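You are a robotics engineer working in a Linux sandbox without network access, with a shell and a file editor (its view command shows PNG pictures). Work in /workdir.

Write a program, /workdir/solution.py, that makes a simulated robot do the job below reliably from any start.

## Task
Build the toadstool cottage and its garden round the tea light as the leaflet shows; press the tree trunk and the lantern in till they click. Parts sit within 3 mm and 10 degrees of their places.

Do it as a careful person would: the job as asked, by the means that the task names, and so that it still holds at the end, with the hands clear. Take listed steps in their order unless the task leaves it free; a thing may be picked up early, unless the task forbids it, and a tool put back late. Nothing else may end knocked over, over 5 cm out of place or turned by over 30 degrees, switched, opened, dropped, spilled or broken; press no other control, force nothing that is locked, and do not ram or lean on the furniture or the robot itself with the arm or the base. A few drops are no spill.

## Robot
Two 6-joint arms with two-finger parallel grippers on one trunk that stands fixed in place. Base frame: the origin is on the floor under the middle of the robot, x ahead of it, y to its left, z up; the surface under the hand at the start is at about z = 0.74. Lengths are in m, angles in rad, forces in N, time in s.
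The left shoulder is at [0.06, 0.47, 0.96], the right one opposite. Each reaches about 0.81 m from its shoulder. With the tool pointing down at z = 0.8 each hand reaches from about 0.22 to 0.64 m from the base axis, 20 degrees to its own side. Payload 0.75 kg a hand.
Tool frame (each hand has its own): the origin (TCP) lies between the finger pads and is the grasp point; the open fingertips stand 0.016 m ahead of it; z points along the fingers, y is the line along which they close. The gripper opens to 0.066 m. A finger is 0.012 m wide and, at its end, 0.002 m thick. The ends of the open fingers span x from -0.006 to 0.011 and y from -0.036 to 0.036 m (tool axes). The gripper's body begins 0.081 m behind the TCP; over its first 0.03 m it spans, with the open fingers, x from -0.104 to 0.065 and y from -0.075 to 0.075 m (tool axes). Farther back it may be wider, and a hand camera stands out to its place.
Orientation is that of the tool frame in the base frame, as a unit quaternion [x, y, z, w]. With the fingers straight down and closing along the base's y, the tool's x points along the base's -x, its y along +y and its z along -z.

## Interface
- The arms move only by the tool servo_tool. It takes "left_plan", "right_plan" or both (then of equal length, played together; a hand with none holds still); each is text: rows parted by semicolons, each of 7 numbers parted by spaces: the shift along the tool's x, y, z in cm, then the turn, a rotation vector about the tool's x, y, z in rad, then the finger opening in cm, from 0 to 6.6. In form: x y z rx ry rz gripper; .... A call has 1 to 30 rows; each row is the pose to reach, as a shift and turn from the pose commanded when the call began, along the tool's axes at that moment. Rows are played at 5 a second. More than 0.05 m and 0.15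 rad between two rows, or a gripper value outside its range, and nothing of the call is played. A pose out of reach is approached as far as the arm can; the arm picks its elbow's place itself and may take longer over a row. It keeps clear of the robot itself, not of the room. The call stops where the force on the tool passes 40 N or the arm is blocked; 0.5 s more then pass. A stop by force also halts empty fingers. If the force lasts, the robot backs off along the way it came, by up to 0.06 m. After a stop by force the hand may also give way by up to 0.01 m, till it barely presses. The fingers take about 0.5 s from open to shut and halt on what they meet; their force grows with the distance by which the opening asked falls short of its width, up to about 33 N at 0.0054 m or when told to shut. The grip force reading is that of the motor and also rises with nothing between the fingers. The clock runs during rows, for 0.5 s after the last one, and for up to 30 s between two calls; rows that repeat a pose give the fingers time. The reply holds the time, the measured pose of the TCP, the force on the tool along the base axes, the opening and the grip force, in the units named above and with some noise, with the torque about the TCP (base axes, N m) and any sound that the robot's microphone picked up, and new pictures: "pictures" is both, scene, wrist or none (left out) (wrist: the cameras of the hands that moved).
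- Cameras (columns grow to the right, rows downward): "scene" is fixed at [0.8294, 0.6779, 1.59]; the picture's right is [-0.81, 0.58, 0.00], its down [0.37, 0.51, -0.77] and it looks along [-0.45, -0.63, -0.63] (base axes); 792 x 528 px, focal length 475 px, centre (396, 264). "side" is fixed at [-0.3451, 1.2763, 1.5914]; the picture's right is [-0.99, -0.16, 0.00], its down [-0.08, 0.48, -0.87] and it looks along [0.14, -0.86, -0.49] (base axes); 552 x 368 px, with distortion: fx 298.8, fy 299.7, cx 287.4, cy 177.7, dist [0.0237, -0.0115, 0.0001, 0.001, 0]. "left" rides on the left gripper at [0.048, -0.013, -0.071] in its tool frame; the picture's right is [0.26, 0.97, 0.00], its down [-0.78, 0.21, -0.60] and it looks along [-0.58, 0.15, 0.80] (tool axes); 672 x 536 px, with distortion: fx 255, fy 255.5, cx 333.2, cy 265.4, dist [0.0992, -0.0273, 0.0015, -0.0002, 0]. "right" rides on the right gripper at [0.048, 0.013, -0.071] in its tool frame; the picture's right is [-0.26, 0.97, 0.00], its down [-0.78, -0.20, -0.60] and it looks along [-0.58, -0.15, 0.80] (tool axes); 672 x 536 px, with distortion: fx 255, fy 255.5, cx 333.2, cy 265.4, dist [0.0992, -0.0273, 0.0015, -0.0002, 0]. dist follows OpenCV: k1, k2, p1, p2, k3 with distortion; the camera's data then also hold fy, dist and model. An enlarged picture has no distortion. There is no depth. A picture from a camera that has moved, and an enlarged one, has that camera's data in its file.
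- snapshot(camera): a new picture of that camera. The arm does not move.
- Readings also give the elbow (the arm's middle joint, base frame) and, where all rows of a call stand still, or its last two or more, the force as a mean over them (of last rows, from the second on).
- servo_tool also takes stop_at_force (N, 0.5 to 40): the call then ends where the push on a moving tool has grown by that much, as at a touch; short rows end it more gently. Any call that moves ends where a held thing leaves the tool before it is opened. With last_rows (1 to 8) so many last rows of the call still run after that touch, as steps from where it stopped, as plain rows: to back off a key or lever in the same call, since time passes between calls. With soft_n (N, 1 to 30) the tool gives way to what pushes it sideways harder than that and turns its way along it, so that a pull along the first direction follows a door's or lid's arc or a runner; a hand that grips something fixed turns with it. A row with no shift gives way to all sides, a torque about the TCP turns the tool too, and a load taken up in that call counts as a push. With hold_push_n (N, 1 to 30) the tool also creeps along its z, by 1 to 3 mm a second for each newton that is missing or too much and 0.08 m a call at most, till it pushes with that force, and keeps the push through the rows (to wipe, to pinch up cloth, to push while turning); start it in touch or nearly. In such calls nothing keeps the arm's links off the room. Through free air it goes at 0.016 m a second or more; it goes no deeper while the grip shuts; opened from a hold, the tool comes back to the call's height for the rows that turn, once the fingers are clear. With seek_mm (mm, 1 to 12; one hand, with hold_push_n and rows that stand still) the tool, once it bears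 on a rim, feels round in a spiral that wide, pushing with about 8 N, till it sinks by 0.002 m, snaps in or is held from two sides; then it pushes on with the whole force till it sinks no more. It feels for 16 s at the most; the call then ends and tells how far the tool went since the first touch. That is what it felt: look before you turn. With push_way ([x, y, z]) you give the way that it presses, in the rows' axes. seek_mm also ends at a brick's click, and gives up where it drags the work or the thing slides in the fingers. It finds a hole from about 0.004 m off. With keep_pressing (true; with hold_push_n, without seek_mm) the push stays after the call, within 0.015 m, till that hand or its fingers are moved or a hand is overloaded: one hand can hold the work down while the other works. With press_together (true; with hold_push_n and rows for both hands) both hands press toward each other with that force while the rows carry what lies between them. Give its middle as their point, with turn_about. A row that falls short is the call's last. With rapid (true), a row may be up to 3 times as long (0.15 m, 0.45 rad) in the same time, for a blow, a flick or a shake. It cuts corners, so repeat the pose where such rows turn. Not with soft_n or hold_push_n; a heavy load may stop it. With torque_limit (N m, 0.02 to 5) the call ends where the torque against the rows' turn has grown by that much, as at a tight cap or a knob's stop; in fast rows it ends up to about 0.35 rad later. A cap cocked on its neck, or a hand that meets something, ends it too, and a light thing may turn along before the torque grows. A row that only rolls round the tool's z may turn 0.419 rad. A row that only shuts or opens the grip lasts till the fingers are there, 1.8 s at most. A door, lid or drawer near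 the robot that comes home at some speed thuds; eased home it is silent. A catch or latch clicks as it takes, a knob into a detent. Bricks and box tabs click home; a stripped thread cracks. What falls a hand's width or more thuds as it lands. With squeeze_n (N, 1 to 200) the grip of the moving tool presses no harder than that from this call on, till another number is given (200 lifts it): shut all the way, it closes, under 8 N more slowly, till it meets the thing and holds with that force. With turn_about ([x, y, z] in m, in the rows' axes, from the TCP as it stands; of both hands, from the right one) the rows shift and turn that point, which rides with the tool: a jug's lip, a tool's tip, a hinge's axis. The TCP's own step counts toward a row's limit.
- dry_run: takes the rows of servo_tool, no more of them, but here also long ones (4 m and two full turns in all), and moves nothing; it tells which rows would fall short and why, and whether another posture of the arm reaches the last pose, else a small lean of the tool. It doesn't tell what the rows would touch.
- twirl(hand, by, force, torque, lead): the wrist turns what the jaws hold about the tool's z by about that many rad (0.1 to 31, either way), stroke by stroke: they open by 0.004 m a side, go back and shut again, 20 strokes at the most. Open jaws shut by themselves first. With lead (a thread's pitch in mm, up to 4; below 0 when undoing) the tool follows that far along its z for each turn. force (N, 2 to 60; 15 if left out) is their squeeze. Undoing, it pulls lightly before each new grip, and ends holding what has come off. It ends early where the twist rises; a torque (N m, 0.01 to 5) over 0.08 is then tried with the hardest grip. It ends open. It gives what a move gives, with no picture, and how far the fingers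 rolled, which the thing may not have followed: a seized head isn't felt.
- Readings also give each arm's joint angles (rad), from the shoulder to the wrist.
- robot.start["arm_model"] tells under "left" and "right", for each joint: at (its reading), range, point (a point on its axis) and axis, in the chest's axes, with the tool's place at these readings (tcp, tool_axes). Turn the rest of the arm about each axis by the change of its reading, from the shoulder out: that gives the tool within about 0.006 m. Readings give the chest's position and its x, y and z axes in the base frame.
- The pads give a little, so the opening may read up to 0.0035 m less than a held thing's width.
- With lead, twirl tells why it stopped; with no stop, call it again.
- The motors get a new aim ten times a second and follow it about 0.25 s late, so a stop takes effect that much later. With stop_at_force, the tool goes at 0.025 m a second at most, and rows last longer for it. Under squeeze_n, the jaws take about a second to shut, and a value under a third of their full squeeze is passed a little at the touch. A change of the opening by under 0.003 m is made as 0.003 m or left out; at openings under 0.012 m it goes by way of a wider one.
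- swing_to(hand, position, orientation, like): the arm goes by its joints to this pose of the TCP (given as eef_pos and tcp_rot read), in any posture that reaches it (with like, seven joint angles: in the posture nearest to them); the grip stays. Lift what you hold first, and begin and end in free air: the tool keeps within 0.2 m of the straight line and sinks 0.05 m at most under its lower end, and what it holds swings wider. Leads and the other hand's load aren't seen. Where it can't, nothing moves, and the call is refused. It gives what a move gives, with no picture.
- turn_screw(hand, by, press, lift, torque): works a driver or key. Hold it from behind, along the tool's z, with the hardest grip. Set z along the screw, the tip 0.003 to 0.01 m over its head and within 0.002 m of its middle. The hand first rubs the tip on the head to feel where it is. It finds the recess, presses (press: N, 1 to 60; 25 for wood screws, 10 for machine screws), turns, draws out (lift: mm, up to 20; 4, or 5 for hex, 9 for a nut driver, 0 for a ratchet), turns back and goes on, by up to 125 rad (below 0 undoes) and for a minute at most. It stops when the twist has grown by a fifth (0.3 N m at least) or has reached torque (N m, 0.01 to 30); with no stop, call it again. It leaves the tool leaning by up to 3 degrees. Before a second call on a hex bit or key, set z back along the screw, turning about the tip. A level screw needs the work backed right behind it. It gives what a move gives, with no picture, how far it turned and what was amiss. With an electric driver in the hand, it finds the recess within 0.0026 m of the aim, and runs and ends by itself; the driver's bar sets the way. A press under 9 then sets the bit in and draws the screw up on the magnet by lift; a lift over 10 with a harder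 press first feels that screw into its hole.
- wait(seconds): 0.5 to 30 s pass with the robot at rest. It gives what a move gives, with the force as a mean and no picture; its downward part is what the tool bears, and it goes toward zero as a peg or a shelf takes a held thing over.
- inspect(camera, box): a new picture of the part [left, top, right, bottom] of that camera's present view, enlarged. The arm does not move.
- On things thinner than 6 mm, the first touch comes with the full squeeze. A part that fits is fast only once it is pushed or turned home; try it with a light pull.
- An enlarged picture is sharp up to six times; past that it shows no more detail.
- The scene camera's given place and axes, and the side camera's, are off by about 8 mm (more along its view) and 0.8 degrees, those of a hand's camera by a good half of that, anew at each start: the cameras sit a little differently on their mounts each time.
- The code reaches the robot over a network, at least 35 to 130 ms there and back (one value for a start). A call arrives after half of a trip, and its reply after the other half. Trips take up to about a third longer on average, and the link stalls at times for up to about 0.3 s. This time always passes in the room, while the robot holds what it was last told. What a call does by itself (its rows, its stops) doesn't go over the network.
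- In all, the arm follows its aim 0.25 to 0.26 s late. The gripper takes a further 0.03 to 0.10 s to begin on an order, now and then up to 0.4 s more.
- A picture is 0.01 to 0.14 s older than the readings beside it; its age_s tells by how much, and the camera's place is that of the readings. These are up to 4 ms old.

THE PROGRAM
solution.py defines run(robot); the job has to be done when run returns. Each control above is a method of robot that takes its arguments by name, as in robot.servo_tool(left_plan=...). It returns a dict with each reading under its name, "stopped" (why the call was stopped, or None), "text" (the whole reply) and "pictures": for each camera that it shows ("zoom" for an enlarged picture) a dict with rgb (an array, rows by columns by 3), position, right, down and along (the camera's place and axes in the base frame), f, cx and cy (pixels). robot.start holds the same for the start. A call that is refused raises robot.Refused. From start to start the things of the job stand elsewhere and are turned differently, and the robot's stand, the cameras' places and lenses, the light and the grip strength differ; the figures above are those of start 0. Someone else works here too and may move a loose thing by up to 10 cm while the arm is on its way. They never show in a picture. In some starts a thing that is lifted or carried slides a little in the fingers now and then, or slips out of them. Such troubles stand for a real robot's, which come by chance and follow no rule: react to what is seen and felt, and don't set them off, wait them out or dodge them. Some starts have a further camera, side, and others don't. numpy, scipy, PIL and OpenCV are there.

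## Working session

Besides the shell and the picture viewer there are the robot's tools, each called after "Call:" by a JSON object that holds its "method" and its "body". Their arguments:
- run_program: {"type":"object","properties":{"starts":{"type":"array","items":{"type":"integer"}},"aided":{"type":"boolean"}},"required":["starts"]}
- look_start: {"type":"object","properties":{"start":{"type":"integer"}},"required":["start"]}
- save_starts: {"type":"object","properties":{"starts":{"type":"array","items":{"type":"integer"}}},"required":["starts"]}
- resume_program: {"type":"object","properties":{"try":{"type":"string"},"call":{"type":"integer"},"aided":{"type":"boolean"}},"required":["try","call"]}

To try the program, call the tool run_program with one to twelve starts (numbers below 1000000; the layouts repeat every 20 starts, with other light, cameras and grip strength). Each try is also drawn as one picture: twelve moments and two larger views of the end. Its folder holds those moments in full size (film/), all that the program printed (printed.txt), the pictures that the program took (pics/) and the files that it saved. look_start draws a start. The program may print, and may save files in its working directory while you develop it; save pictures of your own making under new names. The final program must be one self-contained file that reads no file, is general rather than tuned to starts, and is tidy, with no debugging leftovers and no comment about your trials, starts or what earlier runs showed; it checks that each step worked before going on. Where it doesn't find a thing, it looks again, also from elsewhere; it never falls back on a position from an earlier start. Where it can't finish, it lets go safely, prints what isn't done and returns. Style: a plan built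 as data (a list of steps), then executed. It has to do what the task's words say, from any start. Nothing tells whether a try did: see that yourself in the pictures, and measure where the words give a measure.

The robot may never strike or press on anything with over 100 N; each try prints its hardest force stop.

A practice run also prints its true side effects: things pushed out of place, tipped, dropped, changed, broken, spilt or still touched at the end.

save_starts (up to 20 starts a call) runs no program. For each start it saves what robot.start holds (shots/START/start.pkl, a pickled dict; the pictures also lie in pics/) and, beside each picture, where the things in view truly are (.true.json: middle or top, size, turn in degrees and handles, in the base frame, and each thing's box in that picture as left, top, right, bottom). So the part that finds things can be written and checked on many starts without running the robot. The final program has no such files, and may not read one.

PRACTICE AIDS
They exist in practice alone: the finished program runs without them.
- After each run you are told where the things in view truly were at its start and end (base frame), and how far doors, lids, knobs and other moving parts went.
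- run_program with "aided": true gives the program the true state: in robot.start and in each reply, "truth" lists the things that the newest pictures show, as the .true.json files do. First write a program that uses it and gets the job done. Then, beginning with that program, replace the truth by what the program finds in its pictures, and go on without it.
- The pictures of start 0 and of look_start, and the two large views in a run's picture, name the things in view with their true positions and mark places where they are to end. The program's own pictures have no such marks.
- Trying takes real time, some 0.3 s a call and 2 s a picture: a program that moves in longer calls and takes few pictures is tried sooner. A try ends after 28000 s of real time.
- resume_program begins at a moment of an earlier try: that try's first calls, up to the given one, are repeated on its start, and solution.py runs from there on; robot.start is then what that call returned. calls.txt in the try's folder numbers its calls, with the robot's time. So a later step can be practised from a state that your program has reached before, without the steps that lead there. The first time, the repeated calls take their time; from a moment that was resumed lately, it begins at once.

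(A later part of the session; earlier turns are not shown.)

```bash
cd /workdir && wc -l src/*.py dev/*.py && cat src/a_geom.py src/b_shape.py
```

```text
    92 src/a_geom.py
   186 src/b_shape.py
   162 src/c_view.py
   155 src/d_parts.py
   135 src/e_fit.py
   168 src/f_kinematics.py
    26 src/g_hand.py
   108 src/h_arm.py
   193 src/i_world.py
   233 src/j_plan.py
    41 dev/colstats.py
    21 dev/cover.py
    63 dev/dims.py
    27 dev/dims2.py
    20 dev/fingers.py
    64 dev/lib.py
    16 dev/locshots.py
    27 dev/logs.py
     4 dev/mk.py
    17 dev/mont.py
    21 dev/showv.py
    23 dev/t_cal.py
    32 dev/t_find.py
    20 dev/t_fit.py
    25 dev/t_plan.py
    11 dev/tile.py
    70 dev/x_common.py
    95 dev/x_grid.py
    16 dev/x_log.py
  2071 total
from dataclasses import dataclass, replace
from functools import cache, cached_property

import cv2
import numpy as np
from scipy import ndimage
from scipy.spatial import ConvexHull
from scipy.spatial.transform import Rotation

MM = 0.001
DEG = np.pi / 180
UP = np.array([0.0, 0.0, 1.0])


# ---------------------------------------------------------------- rigid motions

def norm(v):
    return np.linalg.norm(v, axis=-1)


def unit(v):
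    v = np.asarray(v, float)
    return v / np.maximum(norm(v), 1e-12)[..., None]


def turn(vector):
    return cv2.Rodrigues(np.asarray(vector, float))[0]


def turn_vector(R):
    return Rotation.from_matrix(R).as_rotvec()


def angle_between(a, b):
    return np.arccos(np.clip(np.sum(unit(a) * unit(b), axis=-1), -1, 1))


def rot_x(a):
    return turn([a, 0, 0])


def rot_y(a):
    return turn([0, a, 0])


def rot_z(a):
    return turn([0, 0, a])


def shortest_turn(a, b):
    """The least rotation that takes direction a to direction b."""
    axis = np.cross(a, b)
    if norm(axis) < 1e-9:
        axis = np.cross(a, [0.6, 0.48, 0.64])
    return turn(unit(axis) * angle_between(a, b))


def pose(R=None, p=(0, 0, 0)):
    T = np.eye(4)
    if R is not None:
        T[:3, :3] = R
    T[:3, 3] = p
    return T


def inverse(T):
    return pose(T[:3, :3].T, -T[:3, :3].T @ T[:3, 3])


def apply(T, points):
    return np.asarray(points) @ T[:3, :3].T + T[:3, 3]


def shifted(T, shift):
    return pose(T[:3, :3], T[:3, 3] + shift)


def nudged(T, step):
    """T turned about its own origin by step[:3] and shifted by step[3:], both in world axes."""
    return pose(turn(step[:3]) @ T[:3, :3], T[:3, 3] + step[3:])


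def difference(T, T0):
    """The step that nudges T0 to T."""
    return np.r_[turn_vector(T[:3, :3] @ T0[:3, :3].T), T[:3, 3] - T0[:3, 3]]


def certainty(turn_sigma, shift_sigma):
    """Information matrix of a pose that is known to these standard deviations."""
    return np.diag(np.r_[np.ones(3) / np.square(turn_sigma), np.ones(3) / np.square(shift_sigma)])


# ---------------------------------------------------------------- shapes: unions of convex pieces

@dataclass
class Piece:
    colour: str
    points: np.ndarray
    normals: np.ndarray = None      # of the planes that bound it; a flat mark has none
    facing: np.ndarray = None       # a flat mark shows only to this side

    def moved(self, R=None, p=(0, 0, 0)):
        R = np.eye(3) if R is None else R
        return Piece(self.colour, self.points @ R.T + p,
                     *(None if v is None else v @ R.T for v in (self.normals, self.facing)))


def circle(count):
    a = np.arange(count) * 2 * np.pi / count
    return np.c_[np.cos(a), np.sin(a)]


def hull_normals(points):
    normals = ConvexHull(points).equations[:, :3]
    return normals[np.unique(np.round(normals, 2) + 0.0, axis=0, return_index=True)[1]]


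def rounded(corners, steps=3):
    """A profile from corners (radius, height, fillet), each fillet replaced by a curve."""
    c = np.array(corners, float)
    around = np.vstack([[0, c[0, 1]], c[:, :2], [0, c[-1, 1]]])
    out = []
    for before, corner, after, fillet in zip(around, around[1:], around[2:], c[:, 2]):
        a, b = corner + unit(before - corner) * fillet, corner + unit(after - corner) * fillet
        for t in np.linspace(0, 1, steps + 1) if fillet else [0]:
            weights = np.array([(1 - t) ** 2, 1.414 * t * (1 - t), t * t])
            out.append(weights @ [a, corner, b] / weights.sum())
    return np.array(out)


def lathe(colour, corners, stretch=0, count=40):
    """A convex body of revolution about z; stretch draws its two halves apart along y."""
    def spin(profile, n):
        ring = circle(n)
        points = np.vstack([np.c_[ring * r, np.full(n, z)] for r, z in profile])
        return np.vstack([points + [0, stretch, 0], points - [0, stretch, 0]]) if stretch else points
    profile = rounded(corners)
    return Piece(colour, spin(profile, count), hull_normals(spin(rounded(corners, 1), 12 + 8 * (profile[:, 0].max() > 20))))


def block(colour, low, high, fillet=0.0):
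    """A box with rounded edges."""
    signs = np.array([[x, y, z] for x in (-1, 1) for y in (-1, 1) for z in (-1, 1)])
    ball = unit([[x, y, z] for x in (0, 0.5, 1) for y in (0, 0.5, 1) for z in (0, 0.5, 1) if max(x, y, z) == 1])
    middle, half = (np.add(low, high)) / 2, np.abs(np.subtract(high, low)) / 2
    corner = half - fillet + (ball * fillet if fillet else np.zeros((1, 3)))
    sides = [v for v in np.ndindex(3, 3, 3) if 0 < np.abs(np.subtract(v, 1)).sum() <= (2 if fillet else 1)]
    return Piece(colour, middle + (signs[:, None] * corner).reshape(-1, 3), unit(np.subtract(sides, 1)))


def solid(colour, points):
    points = np.array(points, float)
    return Piece(colour, points, hull_normals(points))


def mark(colour, outline):
    """A flat convex mark in the plane z = 0 that faces up."""
    return Piece(colour, np.c_[outline, np.zeros(len(outline))], facing=UP)


def disc(colour, radius):
    return mark(colour, circle(24) * radius)


class Shape:
    """A rigid thing, given by pieces in millimetres and kept in metres."""

    def __init__(self, pieces):
        self.pieces = pieces
        self.colours = np.array([p.colour for p in pieces])
        self.points = np.vstack([p.points for p in pieces]) * MM
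        self.bounds = np.cumsum([0] + [len(p.points) for p in pieces])
        self.solids = np.array([i for i, p in enumerate(pieces) if p.normals is not None])
        bodies = [pieces[i] for i in self.solids]
        self.normals = np.vstack([p.normals for p in bodies])
        self.offsets = np.concatenate([(p.points @ p.normals.T).max(0) for p in bodies]) * MM
        self.first_plane = np.cumsum([0] + [len(p.normals) for p in bodies])[:-1]
        self.low, self.high = self.points.min(0), self.points.max(0)
        self.centre = (self.low + self.high) / 2
        self.radius = norm(self.points - self.centre).max()

    @cached_property
    def wire(self):
        """Points along the edges of the solid pieces, a few millimetres apart."""
        lines = []
        for piece in (self.pieces[i] for i in self.solids):
            corners = piece.points[ConvexHull(piece.points).simplices]
            a, b = corners.reshape(-1, 3), np.roll(corners, 1, axis=1).reshape(-1, 3)
            counts = (norm(b - a) // 2).astype(int) + 1
            share = (np.arange(counts.sum()) - np.repeat(np.cumsum(counts) - counts, counts)) / np.repeat(counts, counts)
            lines.append(np.repeat(a, counts, axis=0) + np.repeat(b - a, counts, axis=0) * share[:, None])
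        points = np.vstack(lines)
        return points[np.unique(np.round(points / 2).astype(int) @ [1, 1000, 1000000], return_index=True)[1]] * MM

    def distance(self, points):
        """A lower bound of each point's distance from the shape, negative inside."""
        return np.maximum.reduceat(points @ self.normals.T - self.offsets, self.first_plane, axis=1).min(1)

    def entries(self, eye, points):
        """For each ray from the eye through a point and each solid piece: where it enters (1 at the point), or inf."""
        slope = ((points - eye) @ self.normals.T).astype(np.float32)
        slope[slope == 0] = 1e-12
        t = (self.offsets - self.normals @ eye).astype(np.float32) / slope
        enter = np.maximum.reduceat(np.where(slope < 0, t, 0), self.first_plane, axis=1)
        leave = np.minimum.reduceat(np.where(slope > 0, t, np.inf), self.first_plane, axis=1)
        return np.where(enter < leave, enter, np.inf)

    def outline(self, T, spacing):
        """Points on the visible outlines of the pieces; T is the shape's pose in the camera's frame.

        Gives the points, the outward normals of their planes of sight (both in the shape's frame), each
        point's piece, and the piece that shows beside it (-1 for the background).
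        """
        seen = apply(T, self.points)
        flat = (seen[:, :2] / np.maximum(seen[:, 2:], 1e-3)).astype(np.float32)
        eye = inverse(T)[:3, 3]
        first, second, share, owner = [], [], [], []
        for i, piece in enumerate(self.pieces):
            lo, hi = self.bounds[i:i + 2]
            if piece.facing is not None and piece.facing @ unit(eye - self.points[lo]) < 0.25:
                continue
            a = lo + cv2.convexHull(flat[lo:hi] * 1000, returnPoints=False)[:, 0]
            b = np.roll(a, -1)
            ends = np.cumsum(norm(flat[b] - flat[a]))
            count = int(np.clip(ends[-1] / spacing, 8, 160))
            along = (np.arange(count) + 0.5) / count * ends[-1]
            k = np.minimum(np.searchsorted(ends, along), len(a) - 1)
            first.append(a[k])
            second.append(b[k])
            share.append(1 - (ends[k] - along) / np.maximum(norm(flat[b[k]] - flat[a[k]]), 1e-9))
            owner.append(np.full(count, i))
        first, second, share, owner = map(np.concatenate, (first, second, share, owner))
        edge = self.points[second] - self.points[first]
        points = self.points[first] + edge * share[:, None]
        outward = unit(np.cross(edge, points - eye))
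        entry = self.entries(eye, points + outward * 0.4 * MM)
        entry[owner[:, None] == self.solids] = np.inf
        nearest = entry.min(1)
        beside = np.where(np.isfinite(nearest), self.solids[entry.argmin(1)], -1)
        is_mark = ~np.isin(owner, self.solids)
        hidden = (nearest - 1) * norm(points - eye) < np.where(is_mark, -4 * MM, -0.5 * MM)
        keep = ~hidden & ((beside < 0) | (self.colours[beside] != self.colours[owner]))
        return points[keep], outward[keep], owner[keep], beside[keep], (first[keep], second[keep], share[keep])


class Body:
    """A shape at a pose in the world."""

    def __init__(self, shape, T):
        self.shape, self.T = shape, T

    @property
    def centre(self):
        return apply(self.T, self.shape.centre)

    def distance(self, points, limit):
        """The least distance of these points from the body, up to the limit."""
        points = (points - self.T[:3, 3]) @ self.T[:3, :3]
        points = points[((points > self.shape.low - limit) & (points < self.shape.high + limit)).all(1)]
        return min(self.shape.distance(points).min(), limit) if len(points) else limit

    def gap(self, other, limit):
        """The room between two bodies, up to the limit; negative where they overlap."""
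        if norm(self.centre - other.centre) > self.shape.radius + other.shape.radius + limit:
            return limit
        return min(self.distance(apply(other.T, other.shape.wire), limit), other.distance(apply(self.T, self.shape.points), limit))

    def hides(self, eye, points):
        rays = points - eye
        t = np.clip(np.sum((self.centre - eye) * rays, 1) / np.sum(rays * rays, 1), 0, 1)
        near = norm(eye + rays * t[:, None] - self.centre) < self.shape.radius
        if near.any():
            back = inverse(self.T)
            entry = self.shape.entries(apply(back, eye), apply(back, points[near])).min(1)
            near[near] = (entry - 1) * norm(rays[near]) < -1.0 * MM
        return near
```

```bash
cd /workdir && cat src/c_view.py src/d_parts.py
```

```text
# ---------------------------------------------------------------- pictures
# The world frame lies in the top of the cutting mat, along the lines of its grid.

CELL = 10 * MM


def given_pose(picture):
    axes = np.array([picture["right"], picture["down"], picture["along"]]).T
    return pose(Rotation.from_matrix(axes).as_matrix(), picture["position"])


class View:
    """A picture and the pose T of its camera."""

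    def __init__(self, picture, T):
        self.rgb, self.T = picture["rgb"], T
        self.size = np.array(self.rgb.shape[1::-1])
        self.lens = picture.get("dist")
        self.focal = np.array([picture["f"], picture.get("fy", picture["f"])])
        self.middle = np.array([picture["cx"], picture["cy"]]) - ((0.4, 0.0) if self.lens is None else 0.4)
        self.balance = np.ones(3)       # gains that bring the mat to its usual colour
        self.screens = []               # bodies that hide things in this picture alone: the robot's fingers
        self.blurs = {}

    def blurred(self, step):
        """The picture, smooth enough to be sampled every so many pixels."""
        level = int(np.clip(np.round(np.log2(step / 0.7)), 0, 3))
        if level not in self.blurs:
            self.blurs[level] = cv2.GaussianBlur(self.rgb.astype(np.float32), (0, 0), (0.6, 0.9, 1.6, 3.0)[level])
        return self.blurs[level]

    @property
    def eye(self):
        return self.T[:3, 3]

    def pixels(self, seen):
        """Where points in the camera's frame show."""
        depth = np.maximum(seen[..., 2], 1e-4)
        x, y = seen[..., 0] / depth, seen[..., 1] / depth
        if self.lens is not None:
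            k1, k2, p1, p2, k3 = self.lens
            r2 = np.minimum(x * x + y * y, 3.2)
            k = 1 + r2 * (k1 + r2 * (k2 + r2 * k3))
            x, y = x * k + 2 * p1 * x * y + p2 * (r2 + 2 * x * x), y * k + p1 * (r2 + 2 * y * y) + 2 * p2 * x * y
        return np.clip(np.stack([x, y], -1) * self.focal + self.middle, -9999, 9999)

    def project(self, points):
        return self.pixels((points - self.eye) @ self.T[:3, :3])

    def shows(self, pixels, margin=2):
        return ((pixels >= margin) & (pixels <= self.size - 1 - margin)).all(-1)

    def rays(self, pixels):
        flat = (np.reshape(pixels, (-1, 2)) - self.middle) / self.focal
        if self.lens is not None:
            flat = cv2.undistortPointsIter(flat[:, None], np.eye(3), np.array(self.lens), None, None, (3, 30, 1e-7))[:, 0]
        return unit(np.c_[flat, np.ones(len(flat))] @ self.T[:3, :3].T)

    def on_level(self, pixels, z):
        rays = self.rays(pixels)
        return self.eye + rays * ((z - self.eye[2]) / np.minimum(rays[:, 2], -1e-3))[:, None]

    def level_map(self, xs, ys, z):
        """The pixel of each point of a level raster; rows follow xs and columns ys."""
        R = self.T[:3, :3].astype(np.float32)
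        seen = (np.float32(xs - self.eye[0])[:, None, None] * R[0] + np.float32(ys - self.eye[1])[:, None] * R[1]
                + np.float32(z - self.eye[2]) * R[2])
        return self.pixels(seen).astype(np.float32)


def sample(image, pixels, method=cv2.INTER_LINEAR):
    return cv2.remap(image, np.asarray(pixels, np.float32), None, method, borderMode=cv2.BORDER_REPLICATE)


# ---------------------------------------------------------------- where a camera is, from the grid of the mat

def grid_marks(view):
    """Points on the grid's lines as the view's present pose lays them out.

    Columns: x, y, the axis across the line, pixels per millimetre across it, the mat's colour beside it.
    """
    xs, ys = (view.eye[k] + np.arange(-0.45, 0.45, CELL) for k in (0, 1))
    coarse = view.level_map(xs, ys, 0)
    scale = np.maximum(norm(np.gradient(coarse, axis=0)), norm(np.gradient(coarse, axis=1))) / 10
    sharp = view.shows(coarse) & (scale > 0.6)
    sharp &= sample(view.rgb, coarse, cv2.INTER_NEAREST).sum(2) > 150
    if sharp.sum() < 4:
        return np.zeros((0, 7))
    step, i, j = 0.4 * MM, *np.nonzero(sharp)
    lines = [np.arange(v[k.min()] - CELL, v[k.max()] + CELL, step) for v, k in ((xs, i), (ys, j))]
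    image, shrink = view.rgb.astype(np.float32), np.median(scale[sharp]) * 0.4
    if shrink > 1.5:
        image = cv2.GaussianBlur(image, (0, 0), 0.35 * shrink)
    found = []
    for axis in (0, 1):
        across, along = lines[axis], lines[1 - axis][::2]
        pixels = view.level_map(across, along, 0) if axis == 0 else view.level_map(along, across, 0).swapaxes(0, 1)
        colour = cv2.GaussianBlur(sample(image, pixels, cv2.INTER_CUBIC), (0, 0), sigmaX=1.1, sigmaY=1.0)[:, ::3]
        pixels, along = pixels[:, ::3], along[::3]
        light = np.log(colour.sum(2).clip(30))
        middle, before, after, beside = light[6:-6], light[:-12], light[12:], (colour[:-12] + colour[12:]) / 2
        ridge, bend = middle - np.maximum(before, after), 2 * middle - light[4:-8] - light[8:-4]
        red, green, blue = np.moveaxis(beside, 2, 0)
        good = (ridge > 0.025) & (np.abs(before - after) < 0.8 * ridge) & view.shows(pixels[6:-6], 5)
        good &= (blue > 0.97 * red) & (blue > 0.95 * green) & (blue < 1.6 * red) & (red + green + blue > 150)
        i, j = np.nonzero(good[1:-1] & (bend[1:-1] > bend[:-2]) & (bend[1:-1] >= bend[2:]))
        a, b, c = bend[i, j], bend[i + 1, j], bend[i + 2, j]
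        place = np.c_[across[i + 7] + step * 0.5 * (a - c) / (a - 2 * b + c - 1e-9), along[j]]
        tangent = unit(pixels[i + 7, np.minimum(j + 1, len(along) - 1)] - pixels[i + 7, np.maximum(j - 1, 0)])
        normal = pixels[i + 8, j] - pixels[i + 7, j]
        sharpness = np.abs(tangent[:, 0] * normal[:, 1] - tangent[:, 1] * normal[:, 0]) * MM / step
        marks = np.c_[place[:, ::1 - 2 * axis], np.full(len(i), axis), sharpness, beside[i + 1, j]]
        found.append(marks[sharpness > 0.55])
    marks = np.vstack(found)
    return marks[np.random.default_rng(0).permutation(len(marks))[:4000]]


def fit_grid(view, doubt):
    """The camera's pose from the grid, up to whole cells: (pose, information, the mat's colour), or None.

    The fit starts in the clearest patch and takes in marks as soon as it can tell which line they lie on.
    doubt gives the standard deviations of the view's present turn and height.
    """
    marks = grid_marks(view)
    axis, rows = marks[:, 2].astype(int), np.arange(len(marks))
    if min((axis == 0).sum(), (axis == 1).sum()) < 25:
        return None
    sights = np.c_[marks[:, :2], np.zeros(len(marks))] - view.eye
    noise = np.hypot(0.06 * MM, 0.2 * MM / marks[:, 3])
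    patch = np.unique(np.floor(marks[:, :2] / 0.03), axis=0, return_inverse=True)[1].ravel()
    phase = np.zeros((patch.max() + 1, 2), complex)
    np.add.at(phase, (patch, axis), np.exp(2j * np.pi * marks[rows, axis] / CELL) * np.minimum(marks[:, 3], 1.5))
    prior, best = certainty(doubt[0], np.array([0.02, 0.02, doubt[1]])), None
    for seed in np.argsort(-np.abs(phase).min(1))[:4]:
        T = first = pose(p=view.eye - np.r_[np.angle(phase[seed]) / (2 * np.pi) * CELL, 0])
        spread = np.where(patch == seed, 0, 1.0)
        for round_ in range(14):
            rays = sights @ T[:3, :3].T
            reach = rays * (-T[2, 3] / rays[:, 2])[:, None]
            miss = (T[axis, 3] + reach[rows, axis] + CELL / 2) % CELL - CELL / 2
            slope = np.eye(3)[axis] - np.outer(rays[rows, axis] / rays[:, 2], UP)
            J = np.c_[np.cross(reach, slope), slope]
            if round_:
                spread = np.sum(J @ covariance * J, 1)
            loose = noise ** 2 + 4 * spread + (round_ < 4) * (1.2 * MM * 0.55 ** round_) ** 2
            weight = 0.2 * (spread < (0.6 * MM) ** 2) / noise ** 2 / (1 + miss ** 2 / (4 * loose)) ** 2
            information = J.T @ (J * weight[:, None])
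            covariance = np.linalg.inv(information + prior)
            step = -covariance @ (J.T @ (weight * miss) + prior @ difference(T, first))
            T = nudged(T, step)
            if round_ > 4 and np.abs(step[3:]).max() < 0.003 * MM:
                break
        fits = np.abs(miss) < 2.5 * noise + 0.1 * MM
        share = min(fits[axis == 0].mean(), fits[axis == 1].mean())
        if best is None or share > best[0]:
            best = share, T, information, np.median(marks[fits, 4:], axis=0) if fits.any() else None
        if share > 0.7:
            break
    share, T, information, colour = best
    cells = np.r_[np.round((view.eye - T[:3, 3])[:2] / CELL), 0]
    return (pose(T[:3, :3] @ view.T[:3, :3], T[:3, 3] + cells * CELL), information, colour) if share > 0.55 else None

# ---------------------------------------------------------------- the kit, in millimetres from the middle of each foot

LAWN_TOP = 20.0
PLINTH = np.array([12.0, 24.0])
TREE_HOLE, LANTERN_HOLE = (20.0, -54.0), (-26.0, -62.0)
FENCE_PLACES = [((-34.0, 62.0), -28 * DEG), ((-42.0, -18.0), 0.0)]
SPOT_LEAN = 24 * DEG


def ring_of(piece, count):
    return [piece.moved(rot_z(2 * np.pi * k / count)) for k in range(count)]


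def hole(radius, x, y, z):
    return disc("hole", radius).moved(p=(x, y, z))


def base_shape():
    fence_holes = [np.r_[place, 0] + rot_z(yaw) @ [0, y, 0] for place, yaw in FENCE_PLACES for y in (-14, 14)]
    stones = [(-27, 24, 0.0), (-38, 22, 0.31), (-49, 25, -0.16)]
    return Shape([lathe("brown", [(61, 0, 0), (61, 8.6, 1)], 35, 64), lathe("lawn", [(58, 8, 0), (58, LAWN_TOP, 3.9)], 35, 64),
                  block("stone", (*(PLINTH - 20.3), 17), (*(PLINTH + 20.3), 26), 2)]
                 + [hole(2.32, x, y, 19.2) for x, y, _ in fence_holes]
                 + [hole(2.82, *place, 19.2) for place in (TREE_HOLE, LANTERN_HOLE)]
                 + [mark("stone", circle(24) * (4.1, 6.8)).moved(rot_z(yaw), (x, y, 20.4)) for x, y, yaw in stones])


def light_shape():
    return Shape([lathe("white", [(15, 0, 0.3), (15, 16.4, 0.7)]),
                  lathe("flame", [(2.14, 16.4, 0), (3.9, 22, 0), (2.85, 26.6, 0), (0.68, 31.1, 0)], count=16)])


def wall_shape():
    """The door's slot faces -x, the windows' slots face along y."""
    def side(slot, sill):
        return [block("cream", (21, -28.1, 0), (28.1, 28.1, sill), 1.5),
                block("cream", (21, slot, 0), (28.1, 28.1, 50), 1.5), block("cream", (21, -slot, 0), (28.1, -28.1, 50), 1.5)]
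    sides = [side(0, 50)[:1], side(10, 22), side(11.1, 6.4), side(10, 22)]
    return Shape([piece.moved(rot_z(k * 90 * DEG)) for k, pieces in enumerate(sides) for piece in pieces])


def panel(colour, half_width, core, height):
    """Two faces, square to x, with a groove between them for the wall."""
    face = block(colour, (4.05, -half_width, 0), (7, half_width, height), 1.1)
    return ring_of(face, 2) + [block(colour, (-4.5, -core, 0), (4.5, core, height), 0.4)]


def on_face(piece, y, z):
    return piece.moved(rot_y(90 * DEG) @ rot_z(90 * DEG), (7.3, y, z))


def door_shape():
    return Shape(panel("brown", 14, 10.4, 35.5) + [on_face(disc("yellow", 4.3), 0, 27.4), on_face(disc("yellow", 2.4), 9, 14.7)])


def roof_shape():
    profile = [(45.4, 0), (46.1, 2.5), (45.45, 7), (43, 13), (38.1, 19), (31.5, 24), (23.4, 28), (7, 31)]
    return Shape([lathe("red", [(r, z, 0) for r, z in profile], count=56), lathe("brown", [(7.5, 30, 0), (7.5, 50, 0.8)], count=24)]
                 + ring_of(disc("hole", 2.4).moved(rot_y(SPOT_LEAN), (26.5, 0, 25.6)), 4))


def peg(colour, radius, length):
    return lathe(colour, [(radius - 0.9, 0, 0), (radius, 1.3, 0), (radius, length, 0)], count=16)


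def spot_shape():
    return Shape([peg("wood", 1.96, 12), lathe("white", [(8.3, 11.75, 1.76), (8.3, 20.1, 2.98)], count=32)])


def trunk_shape():
    return Shape([peg("wood", 2.5, 11.5), lathe("brown", [(7.7, 11, 0.5), (6.7, 30.9, 0.5)], count=24),
                  lathe("wood", [(2, 30, 0), (2, 71.5, 0), (1.06, 72.8, 0)], count=16)])


def tier_shape(colour, skirt, cone, lobe, bore):
    """skirt: radius and height of the solid foot; lobe: how far the nine lobes reach, their radius and height."""
    reach, radius, height = lobe
    lobes = ring_of(lathe(colour, [(radius, 0, 1), (radius, height, 2.5)], count=16).moved(p=(reach - radius, 0, 0)), 9)
    pieces = [lathe(colour, [(skirt[0], 0, 1), (*skirt, 2)], count=27), lathe(colour, [(r, z, 0) for r, z in cone], count=27)]
    return Shape(pieces + lobes + ([hole(2.6, 0, 0, cone[-1][1] - 0.4)] if bore else []))


def fence_shape():
    """It runs along y."""
    posts = [block("white", (-3.57, y - 4.36, 9.3), (3.57, y + 4.36, 36.2), 2.7) for y in (-14, 0, 14)]
    rails = [block("white", (-2, -19.95, z - 2.24), (2, 19.95, z + 2.24), 1) for z in (17.3, 27.4)]
    return Shape(posts + rails + [peg("wood", 1.96, 10).moved(p=(0, y, 0)) for y in (-14, 14)])


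def lantern_shape():
    return Shape([peg("wood", 2.5, 11.5), lathe("iron", [(6.07, 11.15, 0.5), (6.07, 16.3, 1.5)], count=24),
                  lathe("iron", [(3.2, 16, 0), (3.2, 38.5, 0)], count=16),
                  lathe("yellow", [(6.36, 38.1, 0.5), (6.97, 51.4, 0)], count=24),
                  lathe("iron", [(8.6, 51.4, 0.3), (2.6, 57.2, 0)], count=24)])


@dataclass
class Kind:
    shape: Shape
    paint: str              # by which it is looked for
    count: int
    turns: int              # how often it repeats itself round its z axis
    rests: list             # those of its own directions that may point down when it lies about
    grips: list = ()        # the point between the fingertips, the axis they close along, its width, a cost
    mistakes: list = ()     # turns about its z axis, in degrees, after which it looks much the same

    @property
    def layovers(self):
        """The ways in which it may be put down: things on pegs lie, the others stand."""
        return [rest for rest in self.rests if rest[0]][-1:] if "wood" in self.shape.colours else [FOOT]

    @cached_property
    def painted(self):
        return Shape([piece for piece in self.shape.pieces if piece.colour == self.paint])


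ROUND = 36
FOOT, HEAD, FACE, BACK, EDGE, OTHER_EDGE = (0, 0, -1), (0, 0, 1), (1, 0, 0), (-1, 0, 0), (0, 1, 0), (0, -1, 0)


def across(*levels, period=10):
    """Grips across the axis of a round thing, each given by its height and the width there."""
    return [((0, 0, z), rot_z(a * DEG)[:, 1], width, 0.0) for z, width in levels for a in range(0, period, 10)]


def panel_grips(height, aside, width):
    return ([((0, y, height - 4), FACE, 14, abs(y) * 0.03) for y in (-aside, 0, aside)]
            + [((0, 0, z), EDGE, width, 1.5) for z in (height - 4, height / 2)])


WALL_GRIPS = ([((0, 0, 14), EDGE, 56.2, 0.0)]
              + [((x, 0, z), EDGE, 56.2, 0.3) for x in (-18, 18) for z in (24, 42)]
              + [((0, y, z), FACE, 56.2, 0.3) for y in (-19, 19) for z in (24, 42)] + [((24.55, 0, 44), FACE, 7.1, 1.0)])

KINDS = {
    "base": Kind(base_shape(), "lawn", 1, 1, [FOOT], mistakes=(180,)),
    "roof": Kind(roof_shape(), "red", 1, 4, [FOOT], across((45, 15), period=90)),
    "rack": Kind(Shape([block("rack", (-16, -93.2, 0), (16, 93.2, 14), 1)]), "rack", 2, 2, [FOOT]),
    "block": Kind(Shape([block("rack", (-17, -17.5, 0), (17, 17.5, 14), 1)]), "rack", 1, 4, [FOOT]),
    "wall": Kind(wall_shape(), "cream", 1, 1, [FOOT, FACE, BACK, EDGE, OTHER_EDGE], WALL_GRIPS, (90, 180, 270)),
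    "tea light": Kind(light_shape(), "flame", 1, ROUND, [FOOT, FACE], across((13, 30), (9, 30))),
    "large tier": Kind(tier_shape("dark green", (22, 8.3), [(20.4, 7), (12, 14.5), (4, 15.7)], (23.4, 8.5, 8.6), True),
                       "dark green", 1, 9, [FOOT, (0.4, 0, 1)], across((6.5, 46), period=40)),
    "medium tier": Kind(tier_shape("green", (17.1, 8.2), [(15.9, 7), (7.8, 13.6), (3.8, 15)], (18.3, 5.8, 8.6), True),
                        "green", 1, 9, [FOOT, (0.5, 0, 1)], across((6.5, 36), period=40)),
    "small tier": Kind(tier_shape("light green", (12.1, 7.8), [(11.2, 7), (3.35, 23.3), (2, 24.3)], (13.3, 3.6, 8.6), False),
                       "light green", 1, 9, [FOOT, (1, 0, 0.55)], across((6.5, 26.5), period=40)),
    "window": Kind(Shape(panel("blue", 13, 9.4, 20.5)), "blue", 2, 2, [FOOT, FACE, EDGE], panel_grips(20.5, 6, 26)),
    "door": Kind(door_shape(), "brown", 1, 1, [FOOT, BACK, FACE, EDGE, OTHER_EDGE], panel_grips(35.5, 7, 28), (180,)),
    "lantern": Kind(lantern_shape(), "yellow", 1, ROUND, [(1, 0, -0.063), FOOT], across((16, 12.1), (24, 6.4), (46, 13.6), (53, 17))),
    "trunk": Kind(trunk_shape(), "brown", 1, ROUND, [FOOT, FACE], across((28, 13.8), (22, 14.4))),
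    "fence": Kind(fence_shape(), "white", 2, 2, [FOOT, FACE], [((0, 0, 32), FACE, 7.1, 0.0), ((0, 0, 29), EDGE, 39.9, 0.5)]),
    "spot": Kind(spot_shape(), "white", 4, ROUND, [FOOT, HEAD, FACE, (1, 0, -0.55)], across((17, 16.6))),
}
```

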